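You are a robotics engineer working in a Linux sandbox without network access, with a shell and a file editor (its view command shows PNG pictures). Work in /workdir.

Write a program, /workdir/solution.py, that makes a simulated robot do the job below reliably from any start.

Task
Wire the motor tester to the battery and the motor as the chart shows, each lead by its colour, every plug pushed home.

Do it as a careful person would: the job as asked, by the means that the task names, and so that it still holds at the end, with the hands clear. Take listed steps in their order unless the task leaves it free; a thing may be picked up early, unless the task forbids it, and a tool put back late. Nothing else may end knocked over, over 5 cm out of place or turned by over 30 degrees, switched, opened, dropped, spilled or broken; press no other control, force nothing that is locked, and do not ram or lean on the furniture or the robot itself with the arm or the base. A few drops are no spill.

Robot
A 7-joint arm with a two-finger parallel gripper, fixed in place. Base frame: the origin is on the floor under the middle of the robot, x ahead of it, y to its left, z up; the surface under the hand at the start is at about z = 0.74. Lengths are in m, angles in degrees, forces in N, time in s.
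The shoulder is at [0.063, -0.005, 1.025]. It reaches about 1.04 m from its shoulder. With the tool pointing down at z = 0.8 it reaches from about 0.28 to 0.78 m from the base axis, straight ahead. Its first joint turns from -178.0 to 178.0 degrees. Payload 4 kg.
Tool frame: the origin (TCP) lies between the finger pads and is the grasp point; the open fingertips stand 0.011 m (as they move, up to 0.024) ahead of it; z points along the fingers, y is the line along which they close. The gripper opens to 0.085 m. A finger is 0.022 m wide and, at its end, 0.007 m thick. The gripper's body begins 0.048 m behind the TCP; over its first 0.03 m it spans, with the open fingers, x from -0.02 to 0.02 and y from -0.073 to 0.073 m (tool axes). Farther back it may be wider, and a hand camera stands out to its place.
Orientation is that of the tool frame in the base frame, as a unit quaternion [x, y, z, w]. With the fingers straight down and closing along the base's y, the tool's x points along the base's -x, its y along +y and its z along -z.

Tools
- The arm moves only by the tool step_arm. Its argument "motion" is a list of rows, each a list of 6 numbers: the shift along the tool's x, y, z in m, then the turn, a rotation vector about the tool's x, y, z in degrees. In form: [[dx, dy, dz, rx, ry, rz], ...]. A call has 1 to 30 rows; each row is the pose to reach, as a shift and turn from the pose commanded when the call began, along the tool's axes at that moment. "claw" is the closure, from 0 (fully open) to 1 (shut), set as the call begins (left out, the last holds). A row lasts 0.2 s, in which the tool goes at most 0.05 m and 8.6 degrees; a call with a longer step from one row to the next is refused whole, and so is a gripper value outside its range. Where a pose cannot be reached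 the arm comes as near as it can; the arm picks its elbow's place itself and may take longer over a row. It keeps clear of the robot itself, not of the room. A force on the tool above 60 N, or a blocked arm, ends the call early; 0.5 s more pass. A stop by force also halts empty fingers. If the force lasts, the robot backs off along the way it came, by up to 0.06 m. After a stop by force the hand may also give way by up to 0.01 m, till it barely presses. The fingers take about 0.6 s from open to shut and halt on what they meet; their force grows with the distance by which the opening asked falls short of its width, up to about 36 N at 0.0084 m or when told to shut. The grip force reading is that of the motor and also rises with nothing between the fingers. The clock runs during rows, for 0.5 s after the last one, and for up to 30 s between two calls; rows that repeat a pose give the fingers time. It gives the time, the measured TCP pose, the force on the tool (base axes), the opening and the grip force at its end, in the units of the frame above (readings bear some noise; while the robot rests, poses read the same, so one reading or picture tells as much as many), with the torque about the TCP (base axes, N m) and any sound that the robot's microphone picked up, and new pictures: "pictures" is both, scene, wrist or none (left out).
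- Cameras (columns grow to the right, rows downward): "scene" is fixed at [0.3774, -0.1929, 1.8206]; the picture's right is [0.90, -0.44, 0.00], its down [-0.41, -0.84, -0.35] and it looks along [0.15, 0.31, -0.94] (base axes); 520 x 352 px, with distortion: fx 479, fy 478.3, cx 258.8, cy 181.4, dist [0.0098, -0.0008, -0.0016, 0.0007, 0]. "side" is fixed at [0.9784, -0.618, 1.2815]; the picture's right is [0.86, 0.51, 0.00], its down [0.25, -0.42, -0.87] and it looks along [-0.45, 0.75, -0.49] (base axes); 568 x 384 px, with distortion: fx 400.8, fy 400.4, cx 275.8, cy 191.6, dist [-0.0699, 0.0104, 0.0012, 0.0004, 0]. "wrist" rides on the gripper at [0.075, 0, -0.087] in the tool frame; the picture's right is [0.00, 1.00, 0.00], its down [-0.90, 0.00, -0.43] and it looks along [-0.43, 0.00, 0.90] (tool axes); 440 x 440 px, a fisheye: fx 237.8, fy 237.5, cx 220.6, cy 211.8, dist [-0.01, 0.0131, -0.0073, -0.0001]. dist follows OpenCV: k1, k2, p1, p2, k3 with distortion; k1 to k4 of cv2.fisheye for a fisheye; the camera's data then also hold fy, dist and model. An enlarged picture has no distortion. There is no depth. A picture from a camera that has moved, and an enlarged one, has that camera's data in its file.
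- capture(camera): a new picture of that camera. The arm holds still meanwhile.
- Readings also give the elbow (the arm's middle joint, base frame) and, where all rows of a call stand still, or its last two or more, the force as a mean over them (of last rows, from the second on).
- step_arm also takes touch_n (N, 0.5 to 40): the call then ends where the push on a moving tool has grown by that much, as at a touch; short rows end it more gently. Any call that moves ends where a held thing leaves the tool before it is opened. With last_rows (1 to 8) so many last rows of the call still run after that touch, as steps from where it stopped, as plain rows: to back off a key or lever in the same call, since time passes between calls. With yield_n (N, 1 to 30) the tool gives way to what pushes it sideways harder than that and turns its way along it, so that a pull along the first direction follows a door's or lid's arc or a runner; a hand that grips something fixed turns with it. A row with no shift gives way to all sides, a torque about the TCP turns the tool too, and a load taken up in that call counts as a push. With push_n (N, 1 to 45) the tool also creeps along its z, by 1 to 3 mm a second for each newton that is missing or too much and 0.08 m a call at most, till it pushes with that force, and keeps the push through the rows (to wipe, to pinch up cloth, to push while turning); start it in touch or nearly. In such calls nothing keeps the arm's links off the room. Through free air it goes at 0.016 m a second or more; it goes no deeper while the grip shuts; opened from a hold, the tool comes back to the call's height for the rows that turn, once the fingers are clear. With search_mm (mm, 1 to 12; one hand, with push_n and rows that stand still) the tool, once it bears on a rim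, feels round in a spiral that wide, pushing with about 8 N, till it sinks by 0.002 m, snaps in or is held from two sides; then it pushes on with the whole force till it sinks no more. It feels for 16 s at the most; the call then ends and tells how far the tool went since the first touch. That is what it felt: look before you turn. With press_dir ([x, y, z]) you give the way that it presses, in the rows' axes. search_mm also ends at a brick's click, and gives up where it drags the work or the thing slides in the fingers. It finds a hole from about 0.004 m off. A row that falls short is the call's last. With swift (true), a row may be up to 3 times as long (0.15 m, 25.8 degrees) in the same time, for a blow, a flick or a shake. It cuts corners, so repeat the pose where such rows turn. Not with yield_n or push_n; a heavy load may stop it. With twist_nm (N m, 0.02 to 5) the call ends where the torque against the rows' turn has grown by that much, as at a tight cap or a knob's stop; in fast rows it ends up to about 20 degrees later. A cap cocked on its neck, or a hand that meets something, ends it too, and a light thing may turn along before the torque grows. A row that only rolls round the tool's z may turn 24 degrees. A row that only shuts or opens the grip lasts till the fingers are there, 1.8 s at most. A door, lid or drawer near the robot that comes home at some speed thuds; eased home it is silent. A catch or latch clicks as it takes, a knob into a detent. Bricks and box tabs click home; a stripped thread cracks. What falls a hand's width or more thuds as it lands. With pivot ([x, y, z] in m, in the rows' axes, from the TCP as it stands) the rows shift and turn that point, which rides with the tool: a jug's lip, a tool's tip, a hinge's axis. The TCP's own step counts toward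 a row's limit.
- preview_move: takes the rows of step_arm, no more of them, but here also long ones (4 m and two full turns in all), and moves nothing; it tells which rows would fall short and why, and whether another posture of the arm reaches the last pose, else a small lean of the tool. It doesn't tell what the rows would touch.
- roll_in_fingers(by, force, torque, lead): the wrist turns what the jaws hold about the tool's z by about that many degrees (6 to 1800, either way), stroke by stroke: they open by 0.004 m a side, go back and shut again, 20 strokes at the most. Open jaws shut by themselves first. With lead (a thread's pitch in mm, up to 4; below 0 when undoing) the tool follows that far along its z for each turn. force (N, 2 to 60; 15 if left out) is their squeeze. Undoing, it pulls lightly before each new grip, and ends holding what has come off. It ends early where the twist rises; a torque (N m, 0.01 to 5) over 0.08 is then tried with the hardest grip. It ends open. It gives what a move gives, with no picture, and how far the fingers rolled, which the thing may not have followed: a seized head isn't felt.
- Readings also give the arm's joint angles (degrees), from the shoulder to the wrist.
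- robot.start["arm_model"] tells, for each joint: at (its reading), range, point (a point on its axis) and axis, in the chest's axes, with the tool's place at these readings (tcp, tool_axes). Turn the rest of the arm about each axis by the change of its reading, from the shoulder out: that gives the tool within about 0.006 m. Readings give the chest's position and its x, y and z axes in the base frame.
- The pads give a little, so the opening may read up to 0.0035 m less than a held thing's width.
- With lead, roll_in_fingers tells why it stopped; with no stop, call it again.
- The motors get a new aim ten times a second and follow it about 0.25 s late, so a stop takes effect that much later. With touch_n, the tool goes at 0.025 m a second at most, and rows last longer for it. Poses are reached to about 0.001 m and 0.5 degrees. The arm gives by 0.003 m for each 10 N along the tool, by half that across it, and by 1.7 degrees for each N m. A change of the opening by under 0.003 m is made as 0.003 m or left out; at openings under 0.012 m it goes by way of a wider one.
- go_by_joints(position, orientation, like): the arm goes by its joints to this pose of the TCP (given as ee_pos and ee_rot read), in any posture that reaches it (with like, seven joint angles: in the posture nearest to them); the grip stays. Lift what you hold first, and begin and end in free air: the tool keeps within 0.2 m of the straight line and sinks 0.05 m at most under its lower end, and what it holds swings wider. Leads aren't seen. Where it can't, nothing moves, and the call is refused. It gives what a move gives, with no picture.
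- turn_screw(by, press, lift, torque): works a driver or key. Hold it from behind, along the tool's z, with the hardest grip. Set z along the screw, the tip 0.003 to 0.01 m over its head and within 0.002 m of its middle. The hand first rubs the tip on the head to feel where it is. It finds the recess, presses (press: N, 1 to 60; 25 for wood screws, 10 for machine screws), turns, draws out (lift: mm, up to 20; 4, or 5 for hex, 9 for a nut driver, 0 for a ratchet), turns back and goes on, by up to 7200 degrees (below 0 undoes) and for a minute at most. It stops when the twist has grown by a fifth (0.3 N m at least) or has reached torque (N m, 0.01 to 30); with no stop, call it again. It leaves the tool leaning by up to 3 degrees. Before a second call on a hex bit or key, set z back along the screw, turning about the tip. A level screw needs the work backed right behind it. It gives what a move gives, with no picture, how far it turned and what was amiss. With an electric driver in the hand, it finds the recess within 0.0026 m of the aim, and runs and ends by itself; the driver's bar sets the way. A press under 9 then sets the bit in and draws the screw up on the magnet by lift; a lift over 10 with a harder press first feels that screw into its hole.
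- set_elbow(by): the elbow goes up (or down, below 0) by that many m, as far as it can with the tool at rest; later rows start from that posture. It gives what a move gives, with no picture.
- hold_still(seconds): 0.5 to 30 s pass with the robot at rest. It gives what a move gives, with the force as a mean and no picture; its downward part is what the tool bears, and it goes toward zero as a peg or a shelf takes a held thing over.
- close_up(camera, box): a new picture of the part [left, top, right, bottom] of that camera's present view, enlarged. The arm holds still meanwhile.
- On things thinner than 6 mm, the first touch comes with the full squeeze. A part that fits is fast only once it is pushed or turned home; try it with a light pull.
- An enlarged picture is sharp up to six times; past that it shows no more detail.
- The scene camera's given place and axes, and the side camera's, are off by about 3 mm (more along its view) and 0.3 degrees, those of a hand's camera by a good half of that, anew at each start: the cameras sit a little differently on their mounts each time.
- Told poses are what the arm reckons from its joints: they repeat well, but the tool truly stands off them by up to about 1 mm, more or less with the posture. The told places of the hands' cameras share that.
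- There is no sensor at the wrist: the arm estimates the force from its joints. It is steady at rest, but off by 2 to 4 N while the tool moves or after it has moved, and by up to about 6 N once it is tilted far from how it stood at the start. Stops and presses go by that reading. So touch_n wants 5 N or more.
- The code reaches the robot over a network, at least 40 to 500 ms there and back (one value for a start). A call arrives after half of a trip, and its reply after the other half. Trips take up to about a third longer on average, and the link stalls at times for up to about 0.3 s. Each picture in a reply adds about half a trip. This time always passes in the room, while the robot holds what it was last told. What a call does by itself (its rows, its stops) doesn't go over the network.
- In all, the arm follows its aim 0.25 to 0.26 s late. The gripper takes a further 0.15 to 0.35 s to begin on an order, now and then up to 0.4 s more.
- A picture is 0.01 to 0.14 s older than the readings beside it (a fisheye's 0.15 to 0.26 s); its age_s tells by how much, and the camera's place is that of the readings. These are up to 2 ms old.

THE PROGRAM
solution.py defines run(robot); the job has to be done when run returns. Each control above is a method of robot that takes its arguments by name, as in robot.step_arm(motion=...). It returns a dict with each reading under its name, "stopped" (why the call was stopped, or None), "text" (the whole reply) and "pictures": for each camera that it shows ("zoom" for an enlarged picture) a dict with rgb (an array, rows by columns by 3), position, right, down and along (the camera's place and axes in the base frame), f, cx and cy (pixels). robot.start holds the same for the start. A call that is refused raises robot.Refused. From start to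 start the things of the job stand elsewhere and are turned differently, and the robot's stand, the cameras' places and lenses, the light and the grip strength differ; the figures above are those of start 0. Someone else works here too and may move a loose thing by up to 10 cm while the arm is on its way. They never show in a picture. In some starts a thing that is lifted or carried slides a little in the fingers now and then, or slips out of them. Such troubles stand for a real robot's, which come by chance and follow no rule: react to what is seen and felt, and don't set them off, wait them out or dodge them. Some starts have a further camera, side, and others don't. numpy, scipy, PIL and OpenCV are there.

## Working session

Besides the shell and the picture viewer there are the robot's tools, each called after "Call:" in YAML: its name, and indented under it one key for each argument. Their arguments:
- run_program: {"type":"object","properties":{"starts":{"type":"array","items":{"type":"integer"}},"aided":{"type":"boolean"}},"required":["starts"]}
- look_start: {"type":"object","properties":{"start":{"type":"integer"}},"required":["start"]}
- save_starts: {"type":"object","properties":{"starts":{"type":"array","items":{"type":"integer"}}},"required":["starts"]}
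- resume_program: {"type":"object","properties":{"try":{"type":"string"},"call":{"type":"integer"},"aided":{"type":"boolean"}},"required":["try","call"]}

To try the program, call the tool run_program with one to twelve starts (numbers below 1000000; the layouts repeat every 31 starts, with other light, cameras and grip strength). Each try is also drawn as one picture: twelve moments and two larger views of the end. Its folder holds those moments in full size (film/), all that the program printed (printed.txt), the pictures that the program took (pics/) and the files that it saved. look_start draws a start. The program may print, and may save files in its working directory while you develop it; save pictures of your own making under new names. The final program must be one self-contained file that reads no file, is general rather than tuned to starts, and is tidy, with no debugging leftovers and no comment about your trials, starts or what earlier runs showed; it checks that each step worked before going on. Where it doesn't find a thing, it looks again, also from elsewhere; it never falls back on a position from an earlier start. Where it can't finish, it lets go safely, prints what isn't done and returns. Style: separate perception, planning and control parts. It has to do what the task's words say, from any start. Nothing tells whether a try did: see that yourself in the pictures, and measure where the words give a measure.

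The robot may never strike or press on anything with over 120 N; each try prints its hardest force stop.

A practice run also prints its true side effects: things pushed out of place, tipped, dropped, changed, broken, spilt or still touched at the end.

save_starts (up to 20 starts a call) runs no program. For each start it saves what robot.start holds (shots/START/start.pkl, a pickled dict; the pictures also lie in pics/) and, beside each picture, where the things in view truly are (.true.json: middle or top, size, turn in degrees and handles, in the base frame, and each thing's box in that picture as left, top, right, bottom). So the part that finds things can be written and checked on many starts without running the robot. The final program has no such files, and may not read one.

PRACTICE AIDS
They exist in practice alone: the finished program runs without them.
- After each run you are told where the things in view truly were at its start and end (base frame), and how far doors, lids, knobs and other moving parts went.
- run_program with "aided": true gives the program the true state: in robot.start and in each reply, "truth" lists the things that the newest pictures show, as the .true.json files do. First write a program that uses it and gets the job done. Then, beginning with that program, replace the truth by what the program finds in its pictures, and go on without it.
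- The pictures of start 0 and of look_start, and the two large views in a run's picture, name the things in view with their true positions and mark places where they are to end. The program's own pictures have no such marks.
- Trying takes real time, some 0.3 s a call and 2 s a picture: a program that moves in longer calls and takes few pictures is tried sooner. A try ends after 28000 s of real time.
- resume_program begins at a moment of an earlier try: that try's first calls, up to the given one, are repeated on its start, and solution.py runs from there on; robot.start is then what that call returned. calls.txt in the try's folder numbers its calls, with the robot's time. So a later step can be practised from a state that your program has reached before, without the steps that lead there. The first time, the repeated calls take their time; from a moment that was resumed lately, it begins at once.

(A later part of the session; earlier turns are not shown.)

```bash
cd /workdir && cat src/21_rings.py src/22_bench.py src/23_plugs.py src/24_chart.py
```

```text
# ---- Sockets and devices ---------------------------------------------------------------

class Ring(NamedTuple):
    view: View
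    pixel: np.ndarray
    point: np.ndarray
    redness: float


def ring_outline(white, hole, radius):
    """The ellipse round a dark spot that has a white ring of about that radius, or None."""
    angles = np.linspace(0, 2 * np.pi, 48, endpoint=False)
    rays = np.column_stack([np.cos(angles), np.sin(angles)])
    reach = np.linspace(0, 1.7 * radius, 70)
    profiles = sample(white, hole + rays[:, None] * reach[:, None])
    outline = []
    for ray, profile in zip(rays, profiles):
        fallen = np.flatnonzero((profile < 0.8 * np.maximum.accumulate(profile))
                                & (np.maximum.accumulate(profile) > 1.15 * profile[0] + 5))
        if len(fallen):
            top = profile[:fallen[0]].argmax()
            half = (profile[top] + profile[fallen[0]:fallen[0] + 8].min()) / 2
            k = top + np.argmax(profile[top:] < half)
            outline.append(hole + ray * np.interp(half, profile[[k, k - 1]], reach[[k, k - 1]]))
    outline = kept = np.array(outline, np.float32)
    for tolerance in (0.2, 0.1, 0.06, 0.05):
        if len(kept) < 32:
            return None
        centre, axes, angle = cv2.fitEllipse(kept)
        half_axes = np.maximum(np.array(axes) / 2, 1e-3)
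        offsets = (outline - centre) @ on_table(0, 0, angle, 0).R[:2, :2] / half_axes
        kept = outline[np.abs(np.linalg.norm(offsets, axis=1) - 1) < tolerance]
    if len(kept) < 36 or np.linalg.norm(hole - centre) > 0.25 * half_axes.max():
        return None
    return np.array(centre), half_axes


def find_rings(view):
    """The white rings of the sockets in an enlarged picture."""
    height = TABLE + DEVICES["tester"]["sockets"][0][2] * MM

    def expected_radius(pixel):
        return view.focal[0] * RING_RADIUS / view.pose.local(view.on_plane(pixel, height))[2]

    white = cv2.GaussianBlur(view.rgb.min(axis=2).astype(np.float32), (0, 0), 0.7)
    radius = np.clip(expected_radius(np.array(white.shape[::-1]) / 2), 6, 60)
    smooth = cv2.GaussianBlur(white, (0, 0), radius / 12)
    pits = cv2.morphologyEx(smooth, cv2.MORPH_CLOSE, disc(0.55 * radius)) - smooth
    pits = cv2.GaussianBlur(pits, (0, 0), radius / 10)
    rows, cols = np.nonzero((pits > 14) & (pits == cv2.dilate(pits, disc(0.4 * radius))))
    rings = []
    for k in np.argsort(-pits[rows, cols])[:150]:
        hole = np.array([cols[k], rows[k]], float)
        radius = expected_radius(hole)
        found = ring_outline(white, hole, radius) if radius > 5 and view.inside(hole, radius) else None
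        if found is None or not 0.75 < found[1].max() / radius < 1.3:
            continue
        if all(np.linalg.norm(found[0] - ring.pixel) > radius for ring in rings):
            around = found[0] + 1.3 * found[1].max() * unit(grid((-1, -0.4, 0.4, 1), (-1, -0.4, 0.4, 1)))
            red, green, _ = np.median(sample(view.rgb, around), axis=0)
            rings.append(Ring(view, found[0], view.on_plane(found[0], height), (red - green) / (red + green + 20)))
    return rings


def socket_places(name):
    return np.array(DEVICES[name]["sockets"], float) * MM


def match_device(name, rings, needed):
    """The device's pose from the spacing of its sockets, and the rings that are left over."""
    model, best = socket_places(name), None
    points = np.array([ring.point for ring in rings]).reshape(-1, 3) * [1, 1, 0]
    for (i, first), (j, second) in itertools.permutations(enumerate(rings), 2):
        span = points[j] - points[i]
        if name == "battery":
            plausible = first.redness > second.redness + 0.2
        else:
            plausible = np.cross(points[i] - first.view.pose.p, span)[2] < 0
        for a, b in itertools.combinations(range(len(model)), 2):
            if not plausible or abs(np.linalg.norm(span) / (model[b, 0] - model[a, 0]) - 1) > 0.07:
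                continue
            origin = (points[i] + points[j]) / 2 - unit(span) * (model[a, 0] + model[b, 0]) / 2
            pose = on_table(*origin[:2], heading_of(span), TABLE)
            gaps = np.linalg.norm((pose.apply(model) * [1, 1, 0])[:, None] - points, axis=2)
            misses = np.minimum(gaps.min(axis=1), 5 * MM)
            if (misses < 5 * MM).sum() >= needed and (best is None or misses.sum() < best[0]):
                best = misses.sum(), pose, [r for r, gap in zip(rings, gaps.min(axis=0)) if gap > 12 * MM]
    return (None, rings) if best is None else best[1:]


def match_devices(rings):
    """Rough poses of the three devices, or None."""
    poses = {}
    for name, needed in (("tester", 4), ("battery", 2), ("motor", 3)):
        poses[name], rings = match_device(name, rings, needed)
        if poses[name] is None:
            return None
    return poses


class Calibration(NamedTuple):
    """How far the joints' readings are off, and the camera from its given place on the hand."""
    joints: np.ndarray
    camera: Pose

    def corrected(self, kinematics, view):
        return kinematics.drift(view.joints, self.joints).then(view.pose).then(self.camera)


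def refine_devices(rough, rings, kinematics):
    """The device poses and the calibration that fit the sightings of the sockets best.

    Also gives, for each device, the number of views that agree with the fit in two sockets or more.
    """
    sightings = [(name, place, ring) for name, pose in rough.items() for place in socket_places(name) for ring in rings
                 if np.linalg.norm((ring.point - pose.apply(place))[:2]) < 8 * MM]

    def unpack(x):
        poses = {name: on_table(*(pose.p[:2] + MM * d[:2]), heading_of(pose.R[:, 0]) + d[2], TABLE + MM * d[3])
                 for (name, pose), d in zip(rough.items(), x[13:].reshape(-1, 4))}
        return poses, Calibration(x[:7], Pose(MM * x[7:10], Rotation.from_rotvec(x[10:13], degrees=True).as_matrix()))

    def misses(x):
        poses, calibration = unpack(x)
        cameras = {view: calibration.corrected(kinematics, view) for view in {ring.view for ring in rings}}
        local = [cameras[ring.view].local(poses[name].apply(place)) for name, place, ring in sightings]
        return np.array([(ring.view.pixels(p) - ring.pixel) * p[2] / ring.view.focal
                         for p, (_, _, ring) in zip(local, sightings)]).reshape(-1, 2)

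    spread = np.array([0.1] * 7 + [1.5] * 3 + [0.15] * 3 + [30, 30, 20, 0.3] * len(rough))
    fit = least_squares(lambda x: np.append(misses(x) / (0.25 * MM), x / spread), 0 * spread, loss="soft_l1", max_nfev=60)
    agreeing = Counter((name, ring.view) for (name, _, ring), miss in zip(sightings, misses(fit.x))
                       if np.linalg.norm(miss) < 1 * MM)
    return *unpack(fit.x), Counter(name for (name, _), count in agreeing.items() if count >= 2)


# ---- Colours ---------------------------------------------------------------------------

HUES = {"red": (-45, 14), "orange": (14, 67), "yellow": (67, 112), "blue": (-150, -60)}
LYING = TABLE + PLUG_RADIUS
FINGER_ROW = 0.06


def balanced(rgb):
    """The picture's colours in units of its plain, light background."""
    pixels = rgb[::3, ::3].reshape(-1, 3).astype(np.float32)
    high, low = pixels.max(axis=1), pixels.min(axis=1)
    plain = (low > 0.45 * high) & (high > 0.55 * np.percentile(high, 90))
    return rgb.astype(np.float32) / np.maximum(np.median(pixels[plain] if plain.any() else pixels, axis=0), 1)


def ramp(values, zero, one):
    return np.clip((values - zero) / (one - zero), 0, 1)


def shades(colours):
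    """For each lead's colour, for the pins' gold and for any colour, how much each pixel shows it (0 to 1)."""
    colours = cv2.GaussianBlur(colours, (0, 0), 0.7)
    red, green, blue = np.moveaxis(colours, 2, 0)
    light = colours.max(axis=2)
    purity = np.hypot(red - green, green - blue) / (light + 0.15)
    hue = np.degrees(np.arctan2(green - blue, red - green))
    coloured = ramp(purity, 0.16, 0.34)
    maps = {name: coloured * ramp(np.minimum(hue - low, high - hue), -4, 4) for name, (low, high) in HUES.items()}
    plain = ((light > 0.6) & (purity < 0.12)).astype(np.float32)
    size = (max(light.shape) // 4 | 1,) * 2
    light = light * (cv2.blur(plain, size) + 0.02) / (cv2.blur(light * plain, size) + 0.02)
    maps["black"] = ramp(light, 0.7, 0.5) * (1 - coloured)
    maps["gold"] = np.maximum(ramp(purity, 0.08, 0.2) * ramp(np.abs(hue - 78), 40, 25), ramp(light, 1.15, 1.3))
    maps["any"] = np.maximum(coloured, maps["black"])
    return {name: values.astype(np.float32) for name, values in maps.items()}


class Sight:
    """What a view shows of the leads."""

    def __init__(self, view, colours=None):
        self.view = view
        self.maps = shades(balanced(view.rgb) if colours is None else colours)

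    def shows(self, name, points):
        pixels = self.view.project(points)
        return sample(self.maps[name], pixels) * self.view.inside(pixels)


def from_above(tiles, frame, half_size):
    """Joins pictures taken from one place into a sight straight down on the area round the frame's origin."""
    eye = tiles[0].pose.p
    focal = (eye[2] - LYING) / (0.7 * MM)
    width, height = (2 * np.array(half_size) / (0.7 * MM)).astype(int)
    offset = frame.local(eye)[:2] * [1, -1] / (0.7 * MM)
    view = View(dict(rgb=np.ones((height, width, 3), np.float32), position=eye, right=frame.R[:, 0], down=-frame.R[:, 1],
                     along=-UP, f=focal, cx=width / 2 + offset[0], cy=height / 2 + offset[1]))
    points = view.on_plane(np.dstack(np.meshgrid(np.arange(width), np.arange(height))), LYING)
    for tile in sorted(tiles, key=lambda tile: tile.focal[0]):
        pixels = tile.project(points)
        inside = tile.inside(pixels, 2) & (pixels[..., 1] < tile.centre[1] + FINGER_ROW * tile.focal[1])
        view.rgb[inside] = sample(balanced(tile.rgb), pixels[inside])
    return Sight(view, view.rgb)


# ---- Plugs and cables ------------------------------------------------------------------

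class Piece(NamedTuple):
    """A plug's body or as long a piece of cable: its front, the way it points, and how well that fits the pictures."""
    front: np.ndarray
    axis: np.ndarray
    radius: float = PLUG_RADIUS
    match: float = 1.0

    def at(self, along):
        return self.front + along * self.axis

    @property
    def middle(self):
        return self.at(-BODY_LENGTH / 2)

    @property
    def pitch(self):
        return math.degrees(math.asin(self.axis[2]))

    @property
    def is_plug(self):
        return self.radius == PLUG_RADIUS

    def turned_round(self):
        return self._replace(front=self.at(-BODY_LENGTH), axis=-self.axis)


def mirrored(half):
    return np.vstack([half, np.array(half) * [1, -1, 1, -1, 1, 1]])


# Points on outlines: along and across (mm), the outward way, the depth of an end face, and the weight.
PIN = mirrored([(s, 2, 0, 1, 0, 0.6) for s in (4, 7, 10, 13)] + [(16, 0.3, 1, 0, 0, 1.2)])
FRONT = mirrored([(0, 3.4, 1, 0, 4.4, 0.8), (0, 4.6, 1, 0, 3.3, 0.8)])
BODY = mirrored([(s, 5.9, 0, 1, 0, 1) for s in np.linspace(-25.5, -2, 7)])
REAR = mirrored([(-27.5, 4.9, -1, 0, -3, 0.8), (-32, 3.2, 0, 1, 0, 0.7), (-35, 2.7, 0, 1, 0, 0.7),
                 (-40, 2, 0, 1, 0, 0.5), (-44, 2, 0, 1, 0, 0.5)])
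CABLE = mirrored([(s, 2, 0, 1, 0, 1) for s in np.linspace(-23.5, -4, 7)])


def outline_of(colour, radius):
    """The parts of the outline of a plug or a cable, each with its colour."""
    return [(colour, np.vstack([FRONT, BODY, REAR])), ("gold", PIN)] if radius == PLUG_RADIUS else [(colour, CABLE)]


def outline_match(sight, outline, fronts, axes, gaps):
    """For each pose of a piece, the contrast (up to 1) across its outline, sampled at the gaps (mm) from it."""
    rays = unit(fronts - BODY_LENGTH / 2 * axes - sight.view.pose.p)
    across = np.cross(axes, rays)
    slant = np.abs((axes * rays).sum(axis=1)) / np.linalg.norm(across, axis=1)
    total = 0
    for name, part in outline:
        s, y, out_s, out_y, depth, weight = part.T
        for gap, sign in itertools.product(gaps, (-1, 1)):
            step = gap if sign > 0 else -np.minimum(gap, np.where(out_s, gap, np.abs(y) - 0.6))
            along = s + step * out_s + slant[:, None] * depth
            points = along[..., None] * axes[:, None] + (y + step * out_y)[:, None] * unit(across)[:, None]
            total = total - sign * sight.shows(name, fronts[:, None] + MM * points) @ weight
    return total / len(gaps) / sum(part[:, 5].sum() for _, part in outline)


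def climb(score, start, steps, halvings):
    """The parameters with the best score near the start, and that score; score takes a batch."""
    moves = grid(*[(0, -step, step) if step else (0,) for step in steps])
    best = np.array(start, float)
    for _ in range(halvings + 1):
        for _ in range(12):
            values = score(best + moves)
            best = best + moves[values.argmax()]
            if values.argmax() == 0:
                break
        moves = moves / 2
    return best, values.max()


def fronts_and_axes(middles, headings, pitches):
    heading, pitch = np.radians(headings), np.radians(pitches)
    axes = np.stack([np.cos(heading) * np.cos(pitch), np.sin(heading) * np.cos(pitch), np.sin(pitch)], axis=-1)
    return middles + BODY_LENGTH / 2 * axes, axes


def thickness_of(sight, colour, hidden):
    """How far (m) each pixel lies within a thing of that colour; hidden blocks and bulky things count as nothing."""
    view = sight.view
    solid = cv2.morphologyEx((sight.maps[colour] > 0.5).astype(np.uint8), cv2.MORPH_CLOSE, disc(1))
    solid[view.covered(hidden)] = 0
    pixel = view.pose.local(view.on_plane(np.array(solid.shape[::-1]) / 2, LYING))[2] / view.focal[0]
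    thickness = cv2.distanceTransform(solid, cv2.DIST_L2, 5) * pixel
    off_bulk = cv2.distanceTransform((thickness < 12 * MM).astype(np.uint8), cv2.DIST_L2, 5) * pixel
    return thickness * (off_bulk > 18 * MM)


def spread_out(points, spacing):
    """Those of the points that are not within the spacing of an earlier one that is kept."""
    kept = []
    while len(points):
        kept.append(points[0])
        points = points[np.linalg.norm(points - points[0], axis=1) > spacing]
    return np.array(kept).reshape(-1, 3)


def find_plugs(sight, colour, hidden):
    """The plugs of a colour that a sight shows, taken to lie flat; the best match comes first."""
    thickness = thickness_of(sight, colour, hidden)
    rows, cols = np.nonzero(thickness > 3.6 * MM)
    pixels = np.column_stack([cols, rows])[np.argsort(-thickness[rows, cols])]
    seeds = spread_out(sight.view.on_plane(pixels, LYING), 3 * MM)[:500]
    x = np.array([[*seed, heading, 0] for seed in seeds for heading in range(0, 360, 10)]).reshape(-1, 5)

    def score(x, gaps=(1.2, 2.6)):
        return outline_match(sight, outline_of(colour, PLUG_RADIUS), *fronts_and_axes(x[:, :3], *x[:, 3:].T), gaps)

    values, found = score(x, gaps=(3,)) if len(x) else np.zeros(1), []
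    while values.max() > 0.3 and len(found) < 16:
        start = x[values.argmax()]
        values[(np.linalg.norm(x[:, :3] - start[:3], axis=1) < 8 * MM) & (np.abs(wrap(x[:, 3] - start[3])) < 45)] = 0
        best, match = climb(score, start, (2 * MM, 2 * MM, 0, 5, 0), 2)
        found.append(Piece(*fronts_and_axes(best[:3], *best[3:]), match=match))
    return distinct([plug for plug in found if plug.match > 0.5])


def distinct(plugs):
    """The plugs by their match, without those that are a poorer sighting of another."""
    plugs = sorted(plugs, key=lambda plug: -plug.match)
    return [plug for k, plug in enumerate(plugs)
            if all(np.linalg.norm(plug.middle - other.middle) > 28 * MM for other in plugs[:k])]


def find_cable(sight, colour, hidden):
    """The fairly straight pieces of a lead's cable that a sight shows, taken to lie flat."""
    thickness = thickness_of(sight, colour, hidden)
    rows, cols = np.nonzero(thickness > 1.2 * MM)
    points = sight.view.on_plane(np.column_stack([cols, rows]), TABLE + CABLE_RADIUS)
    found = []
    for seed in spread_out(points, 8 * MM):
        near = points[np.linalg.norm(points - seed, axis=1) < 14 * MM]
        if len(near) > 10:
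            (across, along), ways = np.linalg.eigh(np.cov(near[:, :2].T))
            if across < (1.6 * MM) ** 2 and along > (6 * MM) ** 2:
                front, axis = fronts_and_axes(near.mean(axis=0), heading_of(ways[:, 1]), 0)
                match = outline_match(sight, outline_of(colour, CABLE_RADIUS), front[None], axis[None], gaps=(2, 4))[0]
                found.append(Piece(front, axis, CABLE_RADIUS, match))
    return [piece for piece in found if piece.match > 0.55]


def fit_piece(sights, colour, piece):
    """The piece's pose in space from sights that were taken from different places."""
    frame = on_table(*piece.middle[:2], heading_of(piece.axis), TABLE + piece.radius)
    outline = outline_of(colour, piece.radius)

    def poses(x):
        return fronts_and_axes(frame.apply(x[..., :3] * MM), heading_of(piece.axis) + x[..., 3], x[..., 4])

    def score(*gaps):
        return lambda x: np.mean([outline_match(sight, outline, *poses(x), gaps) for sight in sights], axis=0)

    slide, aside = (1, 0) if piece.is_plug else (0, 14)
    starts = grid((0,), np.arange(-aside, aside + 1, 2), np.arange(0, 2.5 * aside + 1, 4), (0,), (0,))
    best = starts[(score(2.6)(starts) - np.linalg.norm(starts, axis=1) / 200).argmax()]
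    best, _ = climb(score(1.2, 2.6), best, (1.5 * slide, 1.5, 4, 4, 8 * slide), 1)
    best, match = climb(score(0.4, 0.9, 1.6), best, (0.5 * slide, 0.5, 1.5, 1.5, 4 * slide), 2)
    if best[2] < 1.5:
        best, match = climb(score(0.4, 0.9, 1.6), best * [1, 1, 0, 1, 0], (0.5 * slide, 0.5, 0, 1.5, 0), 2)
    return Piece(*poses(best), piece.radius, match)


def stand_out(sight, colour, seat):
    """How far the plug in a socket stands out from home, or None if no plug of that colour is in it."""
    outs = np.arange(-3, 16, 0.25) * MM
    fronts, axes = seat.front - outs[:, None] * seat.axis, np.tile(seat.axis, (len(outs), 1))
    values = outline_match(sight, [(colour, np.vstack([BODY, REAR, REAR]))], fronts, axes, gaps=(0.6, 1.2, 2))
    return outs[values.argmax()] if values.max() > 0.3 else None


# ---- Leads -----------------------------------------------------------------------------

SURE = 0.65
LONGEST_HOP = 55 * MM


class Lead(NamedTuple):
    """A lead as it lies. Of its two ends a seated one comes first, and one that is not seen is guessed."""
    ends: np.ndarray
    plugs: dict  # the loose plugs that are seen, by the number of their end
    loose: tuple  # the numbers of the ends that are not seated
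    pieces: list  # the plugs and pieces of cable by which it may be taken
    arcs: np.ndarray  # how far along the lead each piece lies from the two ends

    def shows(self, end):
        return end in self.plugs and self.plugs[end].match > SURE


def trace_lead(plugs, cable, root):
    """Links a lead's loose plugs and the root of its seated end, if any, with the pieces of its cable."""
    loose = (0, 1) if root is None else (1,)
    plugs = dict(zip(loose, distinct(plugs)))
    pieces = [*plugs.values(), *cable]
    points = np.array([root] * loose[0] + [piece.middle for piece in pieces])
    gaps = np.linalg.norm(points[:, None, :2] - points[:, :2], axis=2)
    ways = shortest_path(np.where(gaps < LONGEST_HOP, gaps, 0), directed=False)
    linked = np.where(ways < 1.5 * LEAD_LENGTH, ways, -1)
    known = loose[0] + len(plugs)
    first = 0 if known else linked[(linked >= 0).sum(axis=1).argmax()].argmax()
    ends = [first, 1 if known == 2 else linked[first].argmax()]
    near = ways[loose[0]:, ends].min(axis=1, keepdims=True)
    far = np.maximum(np.maximum(linked, gaps)[loose[0]:, ends], LEAD_LENGTH - near)
    arcs = np.where(ways[loose[0]:, ends] == near, near, far)
    kept = [k for k, piece in enumerate(pieces) if near[k, 0] < LEAD_LENGTH and (piece.match > SURE or not piece.is_plug)]
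    return Lead(points[ends], plugs, loose, [pieces[k] for k in kept], arcs[kept])


# ---- The chart -------------------------------------------------------------------------

def read_chart(view, chart):
    """The colours of the lines that leave the chart's sockets from left to right, or None.

    The sockets stand in the order of those on the bench: battery, tester, motor.
    """
    sight, votes = Sight(view), Counter()
    across = np.arange(-0.36, 0.36, MM)
    for slope, height in itertools.product(np.arange(-0.16, 0.17, 0.04), np.arange(0.06, 0.3, 3 * MM)):
        points = chart.apply(np.column_stack([across, 0 * across, height + slope * across]))
        ink = np.array([sight.shows(colour, points) for colour in COLOURS])
        edges = np.flatnonzero(np.diff(ink.sum(axis=0) > 0.5, prepend=False, append=False)).reshape(-1, 2)
        lines = [COLOURS[ink[:, a:b].sum(axis=1).argmax()] for a, b in edges if 2 <= b - a <= 18]
        for row in (tuple(lines[k:k + 10]) for k in range(len(lines) - 9)):
            if sorted(row[2:7]) == sorted(row[:2] + row[7:]) == sorted(COLOURS):
                votes[row] += 1
    row, count = max(votes.items(), key=lambda item: item[1], default=(None, 0))
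    return row if count >= 8 and count > 0.8 * votes.total() else None
```

```bash
cd /workdir && cat src/30_plan.py src/31_transfer.py
```

```text
# ======================================================================================
# Planning
# ======================================================================================

TRAVEL_HEIGHT = TABLE + 0.29
HOVER = 0.075
WRIST_BACK = 0.285
WRIST_REACH = 0.68
POLE = np.array([-0.08, 0.0])


class Route(NamedTuple):
    """The way to a goal: by the joints to a pose high over the table, and from there straight down."""
    high: Pose
    posture: np.ndarray
    goal: Pose
    cost: float


class Reach:
    """Finds postures and routes for the arm."""

    def __init__(self, kinematics):
        self.kinematics = kinematics
        self.shoulder = kinematics.points[1] * [1, 0, 1]

    def high_pose(self, pose):
        """The pose over this one from which the arm can swing without meeting anything."""
        p = np.array([*pose.p[:2], max(pose.p[2], TRAVEL_HEIGHT)])
        for _ in range(round((p[2] - pose.p[2]) / 0.01)):
            wrist = p - WRIST_BACK * pose.R[:, 2] - self.shoulder
            if np.linalg.norm(wrist) > WRIST_REACH:
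                p -= 0.01 * unit(wrist * [1, 1, 0])
        return Pose(p, pose.R)

    def ease(self, q):
        """How far the postures are from the joints' limits, the stand's pole and the table (about degrees)."""
        elbow = self.kinematics.forward(q)[2][:, 3]
        return np.min([self.kinematics.margin(q).min(axis=1),
                       300 * (np.linalg.norm(elbow[:, :2] - POLE, axis=1) - 0.13),
                       100 * (elbow[:, 2] - TABLE - 0.2)], axis=0)

    def follow(self, q, poses):
        """The postures at the end of a path, and their least ease on the way."""
        least = self.ease(q)
        for pose in poses:
            q, reached = self.kinematics.solve(q, *pose, rounds=2)
            least = np.where(reached, np.minimum(least, self.ease(q)), -math.inf)
        return q, least

    def routes(self, now, goal, onward=()):
        """Routes to the goal in postures that can go on along the onward poses."""
        q, high = self.kinematics.postures(*goal), self.high_pose(goal)
        if not len(q):
            return []
        top, ease = self.follow(q, straight(goal, high, step=0.05))
        ease = np.minimum(ease, self.follow(q, onward)[1])
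        costs = np.maximum(0, 20 - ease) + 0.03 * np.abs(top - now).max(axis=1) + 0.03 * np.abs(q[:, 2])
        return [Route(high, top[k], goal, costs[k]) for k in np.flatnonzero(ease > 4)]


def plan_view(reach, now, mount, eye, target, heading):
    """Routes that bring the camera to about the eye, with its side of the hand to about the heading."""
    routes = []
    for inward in (0.0, 0.06, -0.06, 0.12, 0.18):
        place = eye - inward * unit(eye * [1, 1, 0])
        ray = target - place
        for turn in (0, 15, -15, 30, -30):
            slant = math.degrees(math.atan2(ray @ level(heading + turn), -ray[2]))
            axes = hand_axes(heading + turn, np.clip(0, slant - 5, slant + 20))
            routes += [route._replace(cost=route.cost + 0.1 * abs(turn) + 100 * abs(inward))
                       for route in reach.routes(now, Pose(place - axes @ mount.p, axes))]
        if len(routes) > 5 and min(route.cost for route in routes) < 15:
            break
    return routes


# ---- The bench -------------------------------------------------------------------------

class Socket(NamedTuple):
    device: str
    seat: Piece

    @property
    def upright(self):
        return self.seat.pitch < -45


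class Bench:
    """The devices, the chart behind them, the colour that belongs in each socket, and the sockets that are done."""

    def __init__(self, poses):
        self.frame = poses["tester"]
        self.facing = heading_of(self.frame.R[:, 1])
        self.devices = [block(pose, *b[:4], 0, b[4]) for name, pose in poses.items() for b in DEVICES[name]["blocks"]]
        self.chart = self.frame.then(Pose(np.array([0, 0.09, 0]), Rotation.from_euler("x", -36, degrees=True).as_matrix()))
        self.sockets = [Socket(name, Piece(poses[name].apply(place), poses[name].R @ DEVICES[name]["inward"]))
                        for name in ("battery", "tester", "motor") for place in socket_places(name)]
        self.wiring = ()
        self.seated = set()

    def fixtures(self):
        seats = [self.sockets[k].seat for k in self.seated]
        return self.devices + [block(frame_of(state_of(seat)), -48, 0, -6.5, 6.5, -6.5, 6.5) for seat in seats]

    def obstacles(self):
        return self.fixtures() + [block(self.chart, -330, 330, -12, 200, 0, 340)]

    def sockets_of(self, colour):
        return [socket for socket, wanted in zip(self.sockets, self.wiring) if wanted == colour]

    def root(self, colour):
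        """Where a lead's cable leaves its seated plug, or None."""
        return next((self.sockets[k].seat.at(SLEEVE_END) for k in self.seated if self.wiring[k] == colour), None)

    def open_colours(self):
        return [colour for colour in COLOURS if sum(self.wiring[k] == colour for k in self.seated) < 2]

    def under(self, sockets, places):
        """How deep the places lie within the part of the table that leads in these sockets come to cover."""
        span = [self.frame.local(socket.seat.front)[0] for socket in sockets if not socket.upright]
        x, y, _ = np.moveaxis(self.frame.local(places), -1, 0)
        return np.min([x - min(span) + 0.045, max(span) + 0.045 - x, y + 0.125], axis=0)


# ---- Taking and carrying ---------------------------------------------------------------

SETBACK = 4 * MM
CARRY_HEIGHT = TABLE + 0.085
PLUG_POINTS = MM * np.vstack([grid((0, -14, -28, -36), (-6, 6), (-6, 6)), [[8, 0, 0], [16, 0, 0]]])


def state_of(piece):
    """The place of a piece's front, its heading, its pitch and its roll."""
    return np.array([*piece.front, heading_of(piece.axis), piece.pitch, 0])


def frame_of(state):
    """A piece's frame: the origin at its front, x along it, z down."""
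    return Pose(state[:3], hand_axes(*state[3:]))


def by_way_of(*states):
    """The states after the first, in steps that the arm makes in a row."""
    way = []
    for a, b in itertools.pairwise(states):
        n = max(1, math.ceil(np.linalg.norm(b[:3] - a[:3]) / 0.02), math.ceil(np.linalg.norm(b[3:] - a[3:]) / 6))
        way += list(np.linspace(a, b, n + 1)[1:])
    return way


def placed(state, place, height):
    return np.array([*place[:2], height, *state[3:]])


class Grip(NamedTuple):
    """How a piece is taken: the hand's tilt, its opening, and how far the pads reach below the piece's axis."""
    tilt: float
    opening: float
    sink: float

    def tool(self):
        """The tool's pose in the piece's frame."""
        sin, cos = math.sin(math.radians(self.tilt)), math.cos(math.radians(self.tilt))
        p = [-SETBACK - PAD_HALF_WIDTH * cos - PAD_END * sin, 0, self.sink - PAD_HALF_WIDTH * sin - PAD_END * cos]
        return Pose(np.array(p), Rotation.from_euler("y", self.tilt, degrees=True).as_matrix())


class Transfer(NamedTuple):
    """A way to take a piece of a lead from where it lies to a goal; the states are those of the piece."""
    grip: Grip
    lying: np.ndarray
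    carry: list
    goal: np.ndarray
    cost: float

    def tool(self, state):
        return frame_of(state).then(self.grip.tool())

    def lookouts(self):
        """Two poses over the piece, from which the camera sees it from its left and from its right."""
        axes = hand_axes(self.lying[3], min(self.grip.tilt, 25))
        middle = frame_of(self.lying).apply([-BODY_LENGTH / 2, 0, 0])
        return [Pose(middle - axes @ [0.024, side, 0.127], axes) for side in (-0.04, 0.04)]

    def path(self, start):
        """All the poses of the tool from the start on."""
        grasp = self.tool(self.lying)
        above = grasp.shifted(HOVER * UP)
        return straight(start, above) + straight(above, grasp) + [self.tool(state) for state in (*self.carry, self.goal)]

    def way_back(self):
        return [self.tool(state) for state in (*self.carry[::-1], placed(self.lying, self.lying, self.lying[2] + 3 * MM))]

    def is_clear(self, obstacles):
        held = np.concatenate([frame_of(state).apply(PLUG_POINTS) for state in self.carry[2:]])
        return (clearance(held, obstacles) > 4 * MM
                and hand_clearance(map(self.tool, self.carry), 12 * MM, obstacles) > 2 * MM
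                and hand_clearance([*self.lookouts(), self.tool(self.goal)], self.grip.opening, obstacles) > 1.5 * MM)


class Errand(NamedTuple):
    """A piece of a lead, and a function that gives the transfers for it from a sighting of it and the sights."""
    piece: Piece
    plan: Callable
    cost: float = 0.0


def hand_clearance(poses, opening, obstacles):
    return clearance(np.concatenate([pose.apply(hand_points(opening)) for pose in poses]), obstacles)


def clutter(sights, colour, piece, grip):
    """How much of the table under the fingers, and of the piece itself, other things cover (0 to 1)."""
    frame, half = frame_of(state_of(piece)), grip.opening / 2 / MM
    sides = grid(np.arange(-11, 12, 2), (-1, 1), (max(5, piece.radius / MM + 2), *(half + np.array([0, 2.5, 5, 7.5, 11]))))
    tips = np.column_stack([MM * sides[:, 0], MM * sides[:, 1] * sides[:, 2], np.full(len(sides), PAD_END)])
    tips = frame.then(grip.tool()).apply(tips) * [1, 1, 0] + (piece.middle[2] - piece.radius / 3) * UP
    body = frame.apply(MM * grid(np.arange(-36, 0, 2), (-1.5, 1.5), (-piece.radius / MM / 2,)))
    others = [name for name in COLOURS if name != colour]
    covered = [sight.shows("any", tips).mean() + sum(sight.shows(name, body).mean() for name in others)
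               for sight in sights if sight.view.inside(sight.view.project(piece.middle))]
    return np.mean(covered or 0)


def grips_for(piece, colour, sights, obstacles, tilts):
    """The grips that the obstacles leave room for, each with its cost."""
    frame, found = frame_of(state_of(piece)), []
    for tilt, tilt_cost in tilts:
        options = []
        for opening, opening_cost in ((20 * MM, 0), (16 * MM, 3)) if piece.is_plug else ((14 * MM, 0),):
            grip = Grip(tilt, opening, 4.7 * MM)
            lowest = frame.then(grip.tool()).apply(hand_points(opening))[:, 2].min()
            grip = grip._replace(sink=grip.sink - excess(TABLE + 0.15 * piece.radius, lowest))
            grasp = frame.then(grip.tool())
            room = hand_clearance([grasp.shifted(height * UP) for height in (0, 0.02, 0.045, HOVER)], opening, obstacles)
            if room > 2 * MM:
                cost = tilt_cost + opening_cost + excess(6, room / MM) + 200 * clutter(sights, colour, piece, grip)
                options.append((cost, grip))
        found += sorted(options)[:1]
    return found


def plan_takes(reach, now, errands, sights):
    """Routes to the first lookouts of the better transfers for the errands, each with its errand and transfer."""
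    options, least = [], math.inf
    for errand in errands:
        for transfer in errand.plan(errand.piece, sights) if errand.cost < least else ():
            cost = errand.cost + transfer.cost
            if transfer.cost < 40 and cost < least:
                first, second = transfer.lookouts()
                for route in reach.routes(now, first, straight(first, second) + transfer.path(second)):
                    options.append((route._replace(cost=route.cost + cost), errand, transfer))
                    least = min(least, route.cost + cost)
    return options


def best_transfer(reach, joints, pose, transfers):
    """The best of the transfers that the arm can make from where it is, or None."""
    best, least = None, 70
    for transfer in transfers:
        cost = transfer.cost + 0.1 * abs(wrap(transfer.lying[3] - heading_of(pose.R[:, 0])))
        if cost < least:
            ease = reach.follow(joints[None], transfer.path(pose))[1][0]
            if ease > 2 and cost + excess(20, ease) < least:
                best, least = transfer, cost + excess(20, ease)
    return best


# ---- Plugging --------------------------------------------------------------------------

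def plan_plugging(bench, colour, socket, far_end, plug, sights):
    """Transfers, the best first, that take a plug to a socket without a twist in its lead, whose far end is given."""
    obstacles = bench.obstacles()
    if socket.upright:
        tilts = ((45, 0), (35, 4), (55, 4))
        ends = [(bench.facing + turn, -90, 0, abs(turn - 135) / 15) for turn in range(60, 271, 30)]
    else:
        tilts = ((10, 0), (25, 3), (40, 8))
        ends = [(heading_of(socket.seat.axis), 0, roll, abs(roll) / 3) for roll in (0, -15, 15)]
    lying, chord = state_of(plug), heading_of(plug.front - far_end)
    lying[3] = chord + wrap(lying[3] - chord)
    chord += wrap(heading_of(socket.seat.front - far_end) - chord)
    slackened = plug.front + 0.02 * unit(far_end - plug.front) * (bench.root(colour) is not None)
    before, transfers = socket.seat.at(-PIN_LENGTH - 9 * MM), []
    for grip_cost, grip in grips_for(plug, colour, sights, obstacles, tilts):
        for heading, pitch, roll, end_cost in ends:
            seat = np.array([*socket.seat.front, chord + wrap(heading - chord), pitch, roll])
            for height in (CARRY_HEIGHT, CARRY_HEIGHT + 0.04):
                carry = by_way_of(lying, placed(lying, slackened, height), placed(seat, before, height),
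                                  placed(seat, before, before[2]))
                transfer = Transfer(grip, lying, carry, seat, grip_cost + end_cost)
                if transfer.is_clear(obstacles):
                    transfers.append(transfer)
                    break
    return sorted(transfers, key=lambda transfer: transfer.cost)


def plan_regrips(reach, now, bench, index, out):
    """Routes to over a plug that stands out of its socket, each with a transfer whose way back leads to the table."""
    socket, colour = bench.sockets[index], bench.wiring[index]
    far_end = next(other for other in bench.sockets_of(colour) if other is not socket).seat.at(SLEEVE_END)
    x = bench.frame.local(0.75 * socket.seat.front + 0.25 * far_end)[0]
    place = bench.frame.apply([x, -0.13, PLUG_RADIUS])
    options = []
    for transfer in plan_plugging(bench, colour, socket, far_end, Piece(place, unit((place - far_end) * [1, 1, 0])), []):
        grasp = transfer.tool(transfer.goal).shifted(-out * socket.seat.axis)
        above = grasp.shifted(HOVER * UP)
        options += [(route._replace(cost=route.cost + transfer.cost), grasp, transfer)
                    for route in reach.routes(now, above, straight(above, grasp) + transfer.way_back())]
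    return options


def plan_order(bench, leads):
    """The order of the sockets, such that no lead is in the way of a later plug.

    Leads between front sockets come first, the nearest to the devices before the others. The arches up to the
    battery come last, the inner one before the outer one.
    """
    def depth(colour):
        return -bench.frame.local(leads[colour].ends)[:, 1].mean() if colour in leads else math.inf

    upright = [k for k, socket in enumerate(bench.sockets) if socket.upright]
    arched = [bench.wiring[k] for k in upright]
    colours = sorted((colour for colour in COLOURS if colour not in arched), key=depth) + arched
    return [k for colour in colours for k, wanted in enumerate(bench.wiring)
            if wanted == colour and k not in upright] + upright[::-1]


def end_for(bench, index, lead):
    """The loose end of a lead that lies best for a socket."""
    first, second = (socket.seat.front for socket in bench.sockets_of(bench.wiring[index]))
    outward = bench.sockets[index].seat.front - (first + second) / 2
    return max(lead.loose, key=lambda end: lead.ends[end] @ outward)


def ends_to_clear(bench, index, leads):
    """The loose ends, each with its colour, that would be hard to get at once this socket's lead is seated."""
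    colour = bench.wiring[index]
    lead, sockets = leads[colour], bench.sockets_of(colour)
    covered = [(other, end) for other in leads if other != colour for end in leads[other].loose
               if bench.root(colour) is None and bench.under(sockets, leads[other].ends[end]) > 0]
    return covered + [(colour, end) for end in lead.loose if end != end_for(bench, index, lead)
                      and not (lead.shows(end) and grips_for(lead.plugs[end], colour, [], bench.obstacles(), [(10, 0)]))]


# ---- Dragging --------------------------------------------------------------------------

DRAG_HEIGHT = TABLE + 0.06


def parking_cost(bench, sights, colour, places):
    """How bad the places are for a plug to lie at: among other leads, near the devices, or hard to reach."""
    crowd = 0
    for sight in sights:
        others = cv2.blur(sum(sight.maps[name] for name in COLOURS if name != colour), (101, 101))
        pixels = sight.view.project(places)
        crowd = np.maximum(crowd, sample(others, pixels) * sight.view.inside(pixels))
    room = np.min([b.distance(places) for b in bench.fixtures()], axis=0)
    y, radius = bench.frame.local(places)[..., 1], np.linalg.norm(places[..., :2], axis=-1)
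    return (200 * crowd + 600 * excess(0.07, room) + 300 * excess(bench.under(bench.sockets, places), -0.03)
            + 200 * excess(y, -0.03) + 1000 * excess(-0.25, y) + 300 * (excess(radius, 0.72) + excess(0.38, radius)))


def trailing(end, arc, handle, goals):
    """Where a loose end comes to lie if the lead is taken, at the arc's length from it, to the goals."""
    gaps = np.linalg.norm(end - goals, axis=1, keepdims=True) + 1e-6
    towed = goals + (end - goals) * np.minimum(1, max(arc, np.linalg.norm(end - handle)) / gaps)
    stiff = ramp(arc, 0.12, 0.04)
    return stiff * (end + goals - handle) + (1 - stiff) * towed


def plan_shift(bench, colour, shift, piece, sights):
    """Transfers, the best first, that lift a piece of a lead and lay it down shifted."""
    obstacles, transfers = bench.obstacles(), []
    for way in (piece, piece.turned_round()):
        lying, height = state_of(way), max(DRAG_HEIGHT, way.front[2] + 0.03)
        goal = placed(lying * [1, 1, 1, 1, 0, 0], way.front + shift, TABLE + way.radius + 4 * MM)
        carry = by_way_of(lying, placed(lying, lying, height), placed(goal, goal, height), goal)
        transfers += [Transfer(grip, lying, carry, goal, cost)
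                      for cost, grip in grips_for(way, colour, sights, obstacles, ((0, 0), (20, 6)))]
    return sorted((transfer for transfer in transfers if transfer.is_clear(obstacles)), key=lambda transfer: transfer.cost)


def plan_drags(bench, leads, colour, end, sights, tried):
    """Errands, the best first, that bring an end of a lead into the open; places that were tried count as worse."""
    lead, steps = leads[colour], np.arange(-0.24, 0.25, 0.02)
    shifts = grid(steps, steps, (0,))
    handles = np.array([piece.middle for piece in lead.pieces]).reshape(-1, 3)
    goals = handles[:, None] + shifts
    if not len(handles):
        return []
    foreign = [plug.middle for other in leads if other != colour for plug in leads[other].plugs.values()]
    costs = 0.5 * parking_cost(bench, sights, colour, goals) + 40 * np.linalg.norm(shifts, axis=1)
    costs += (30 * lead.arcs[:, end] + 15 * tries_at(tried, handles))[:, None]
    costs[bench.frame.local(goals)[..., 1] < -0.28] = math.inf
    for k, place in enumerate(lead.ends):
        arcs, after = lead.arcs[:, k, None], place
        if k in lead.loose:
            after = np.array([trailing(place, *case) for case in zip(arcs[:, 0], handles, goals)])
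            costs += parking_cost(bench, sights, colour, after)
            costs += 600 * excess(0.05, np.linalg.norm(after - place, axis=2)) * (k == end)
        else:
            slack = np.maximum(arcs - 0.02, np.linalg.norm(handles - place, axis=1, keepdims=True))
            costs[np.linalg.norm(goals - place, axis=2) > slack] = math.inf
        costs += 100 * excess(0.6 * arcs, np.linalg.norm(goals - after, axis=2))
        line = goals + np.linspace(0, 1, 9)[:, None, None, None] * (after - goals)
        costs += 20 * (np.min([b.distance(line).min(axis=0) for b in bench.devices], axis=0) < 5 * MM)
        costs += sum(12 * (np.linalg.norm(line - plug, axis=3).min(axis=0) < 0.03) for plug in foreign)
    errands = [Errand(piece, functools.partial(plan_shift, bench, colour, shifts[row.argmin()]), row.min())
               for piece, row in zip(lead.pieces, costs) if row.min() < math.inf]
    return sorted(errands, key=lambda errand: errand.cost)


def tries_at(tried, places):
    return (np.linalg.norm(places[..., None, :] - np.reshape(tried, (-1, 3)), axis=-1) < 0.02).sum(axis=-1)
```

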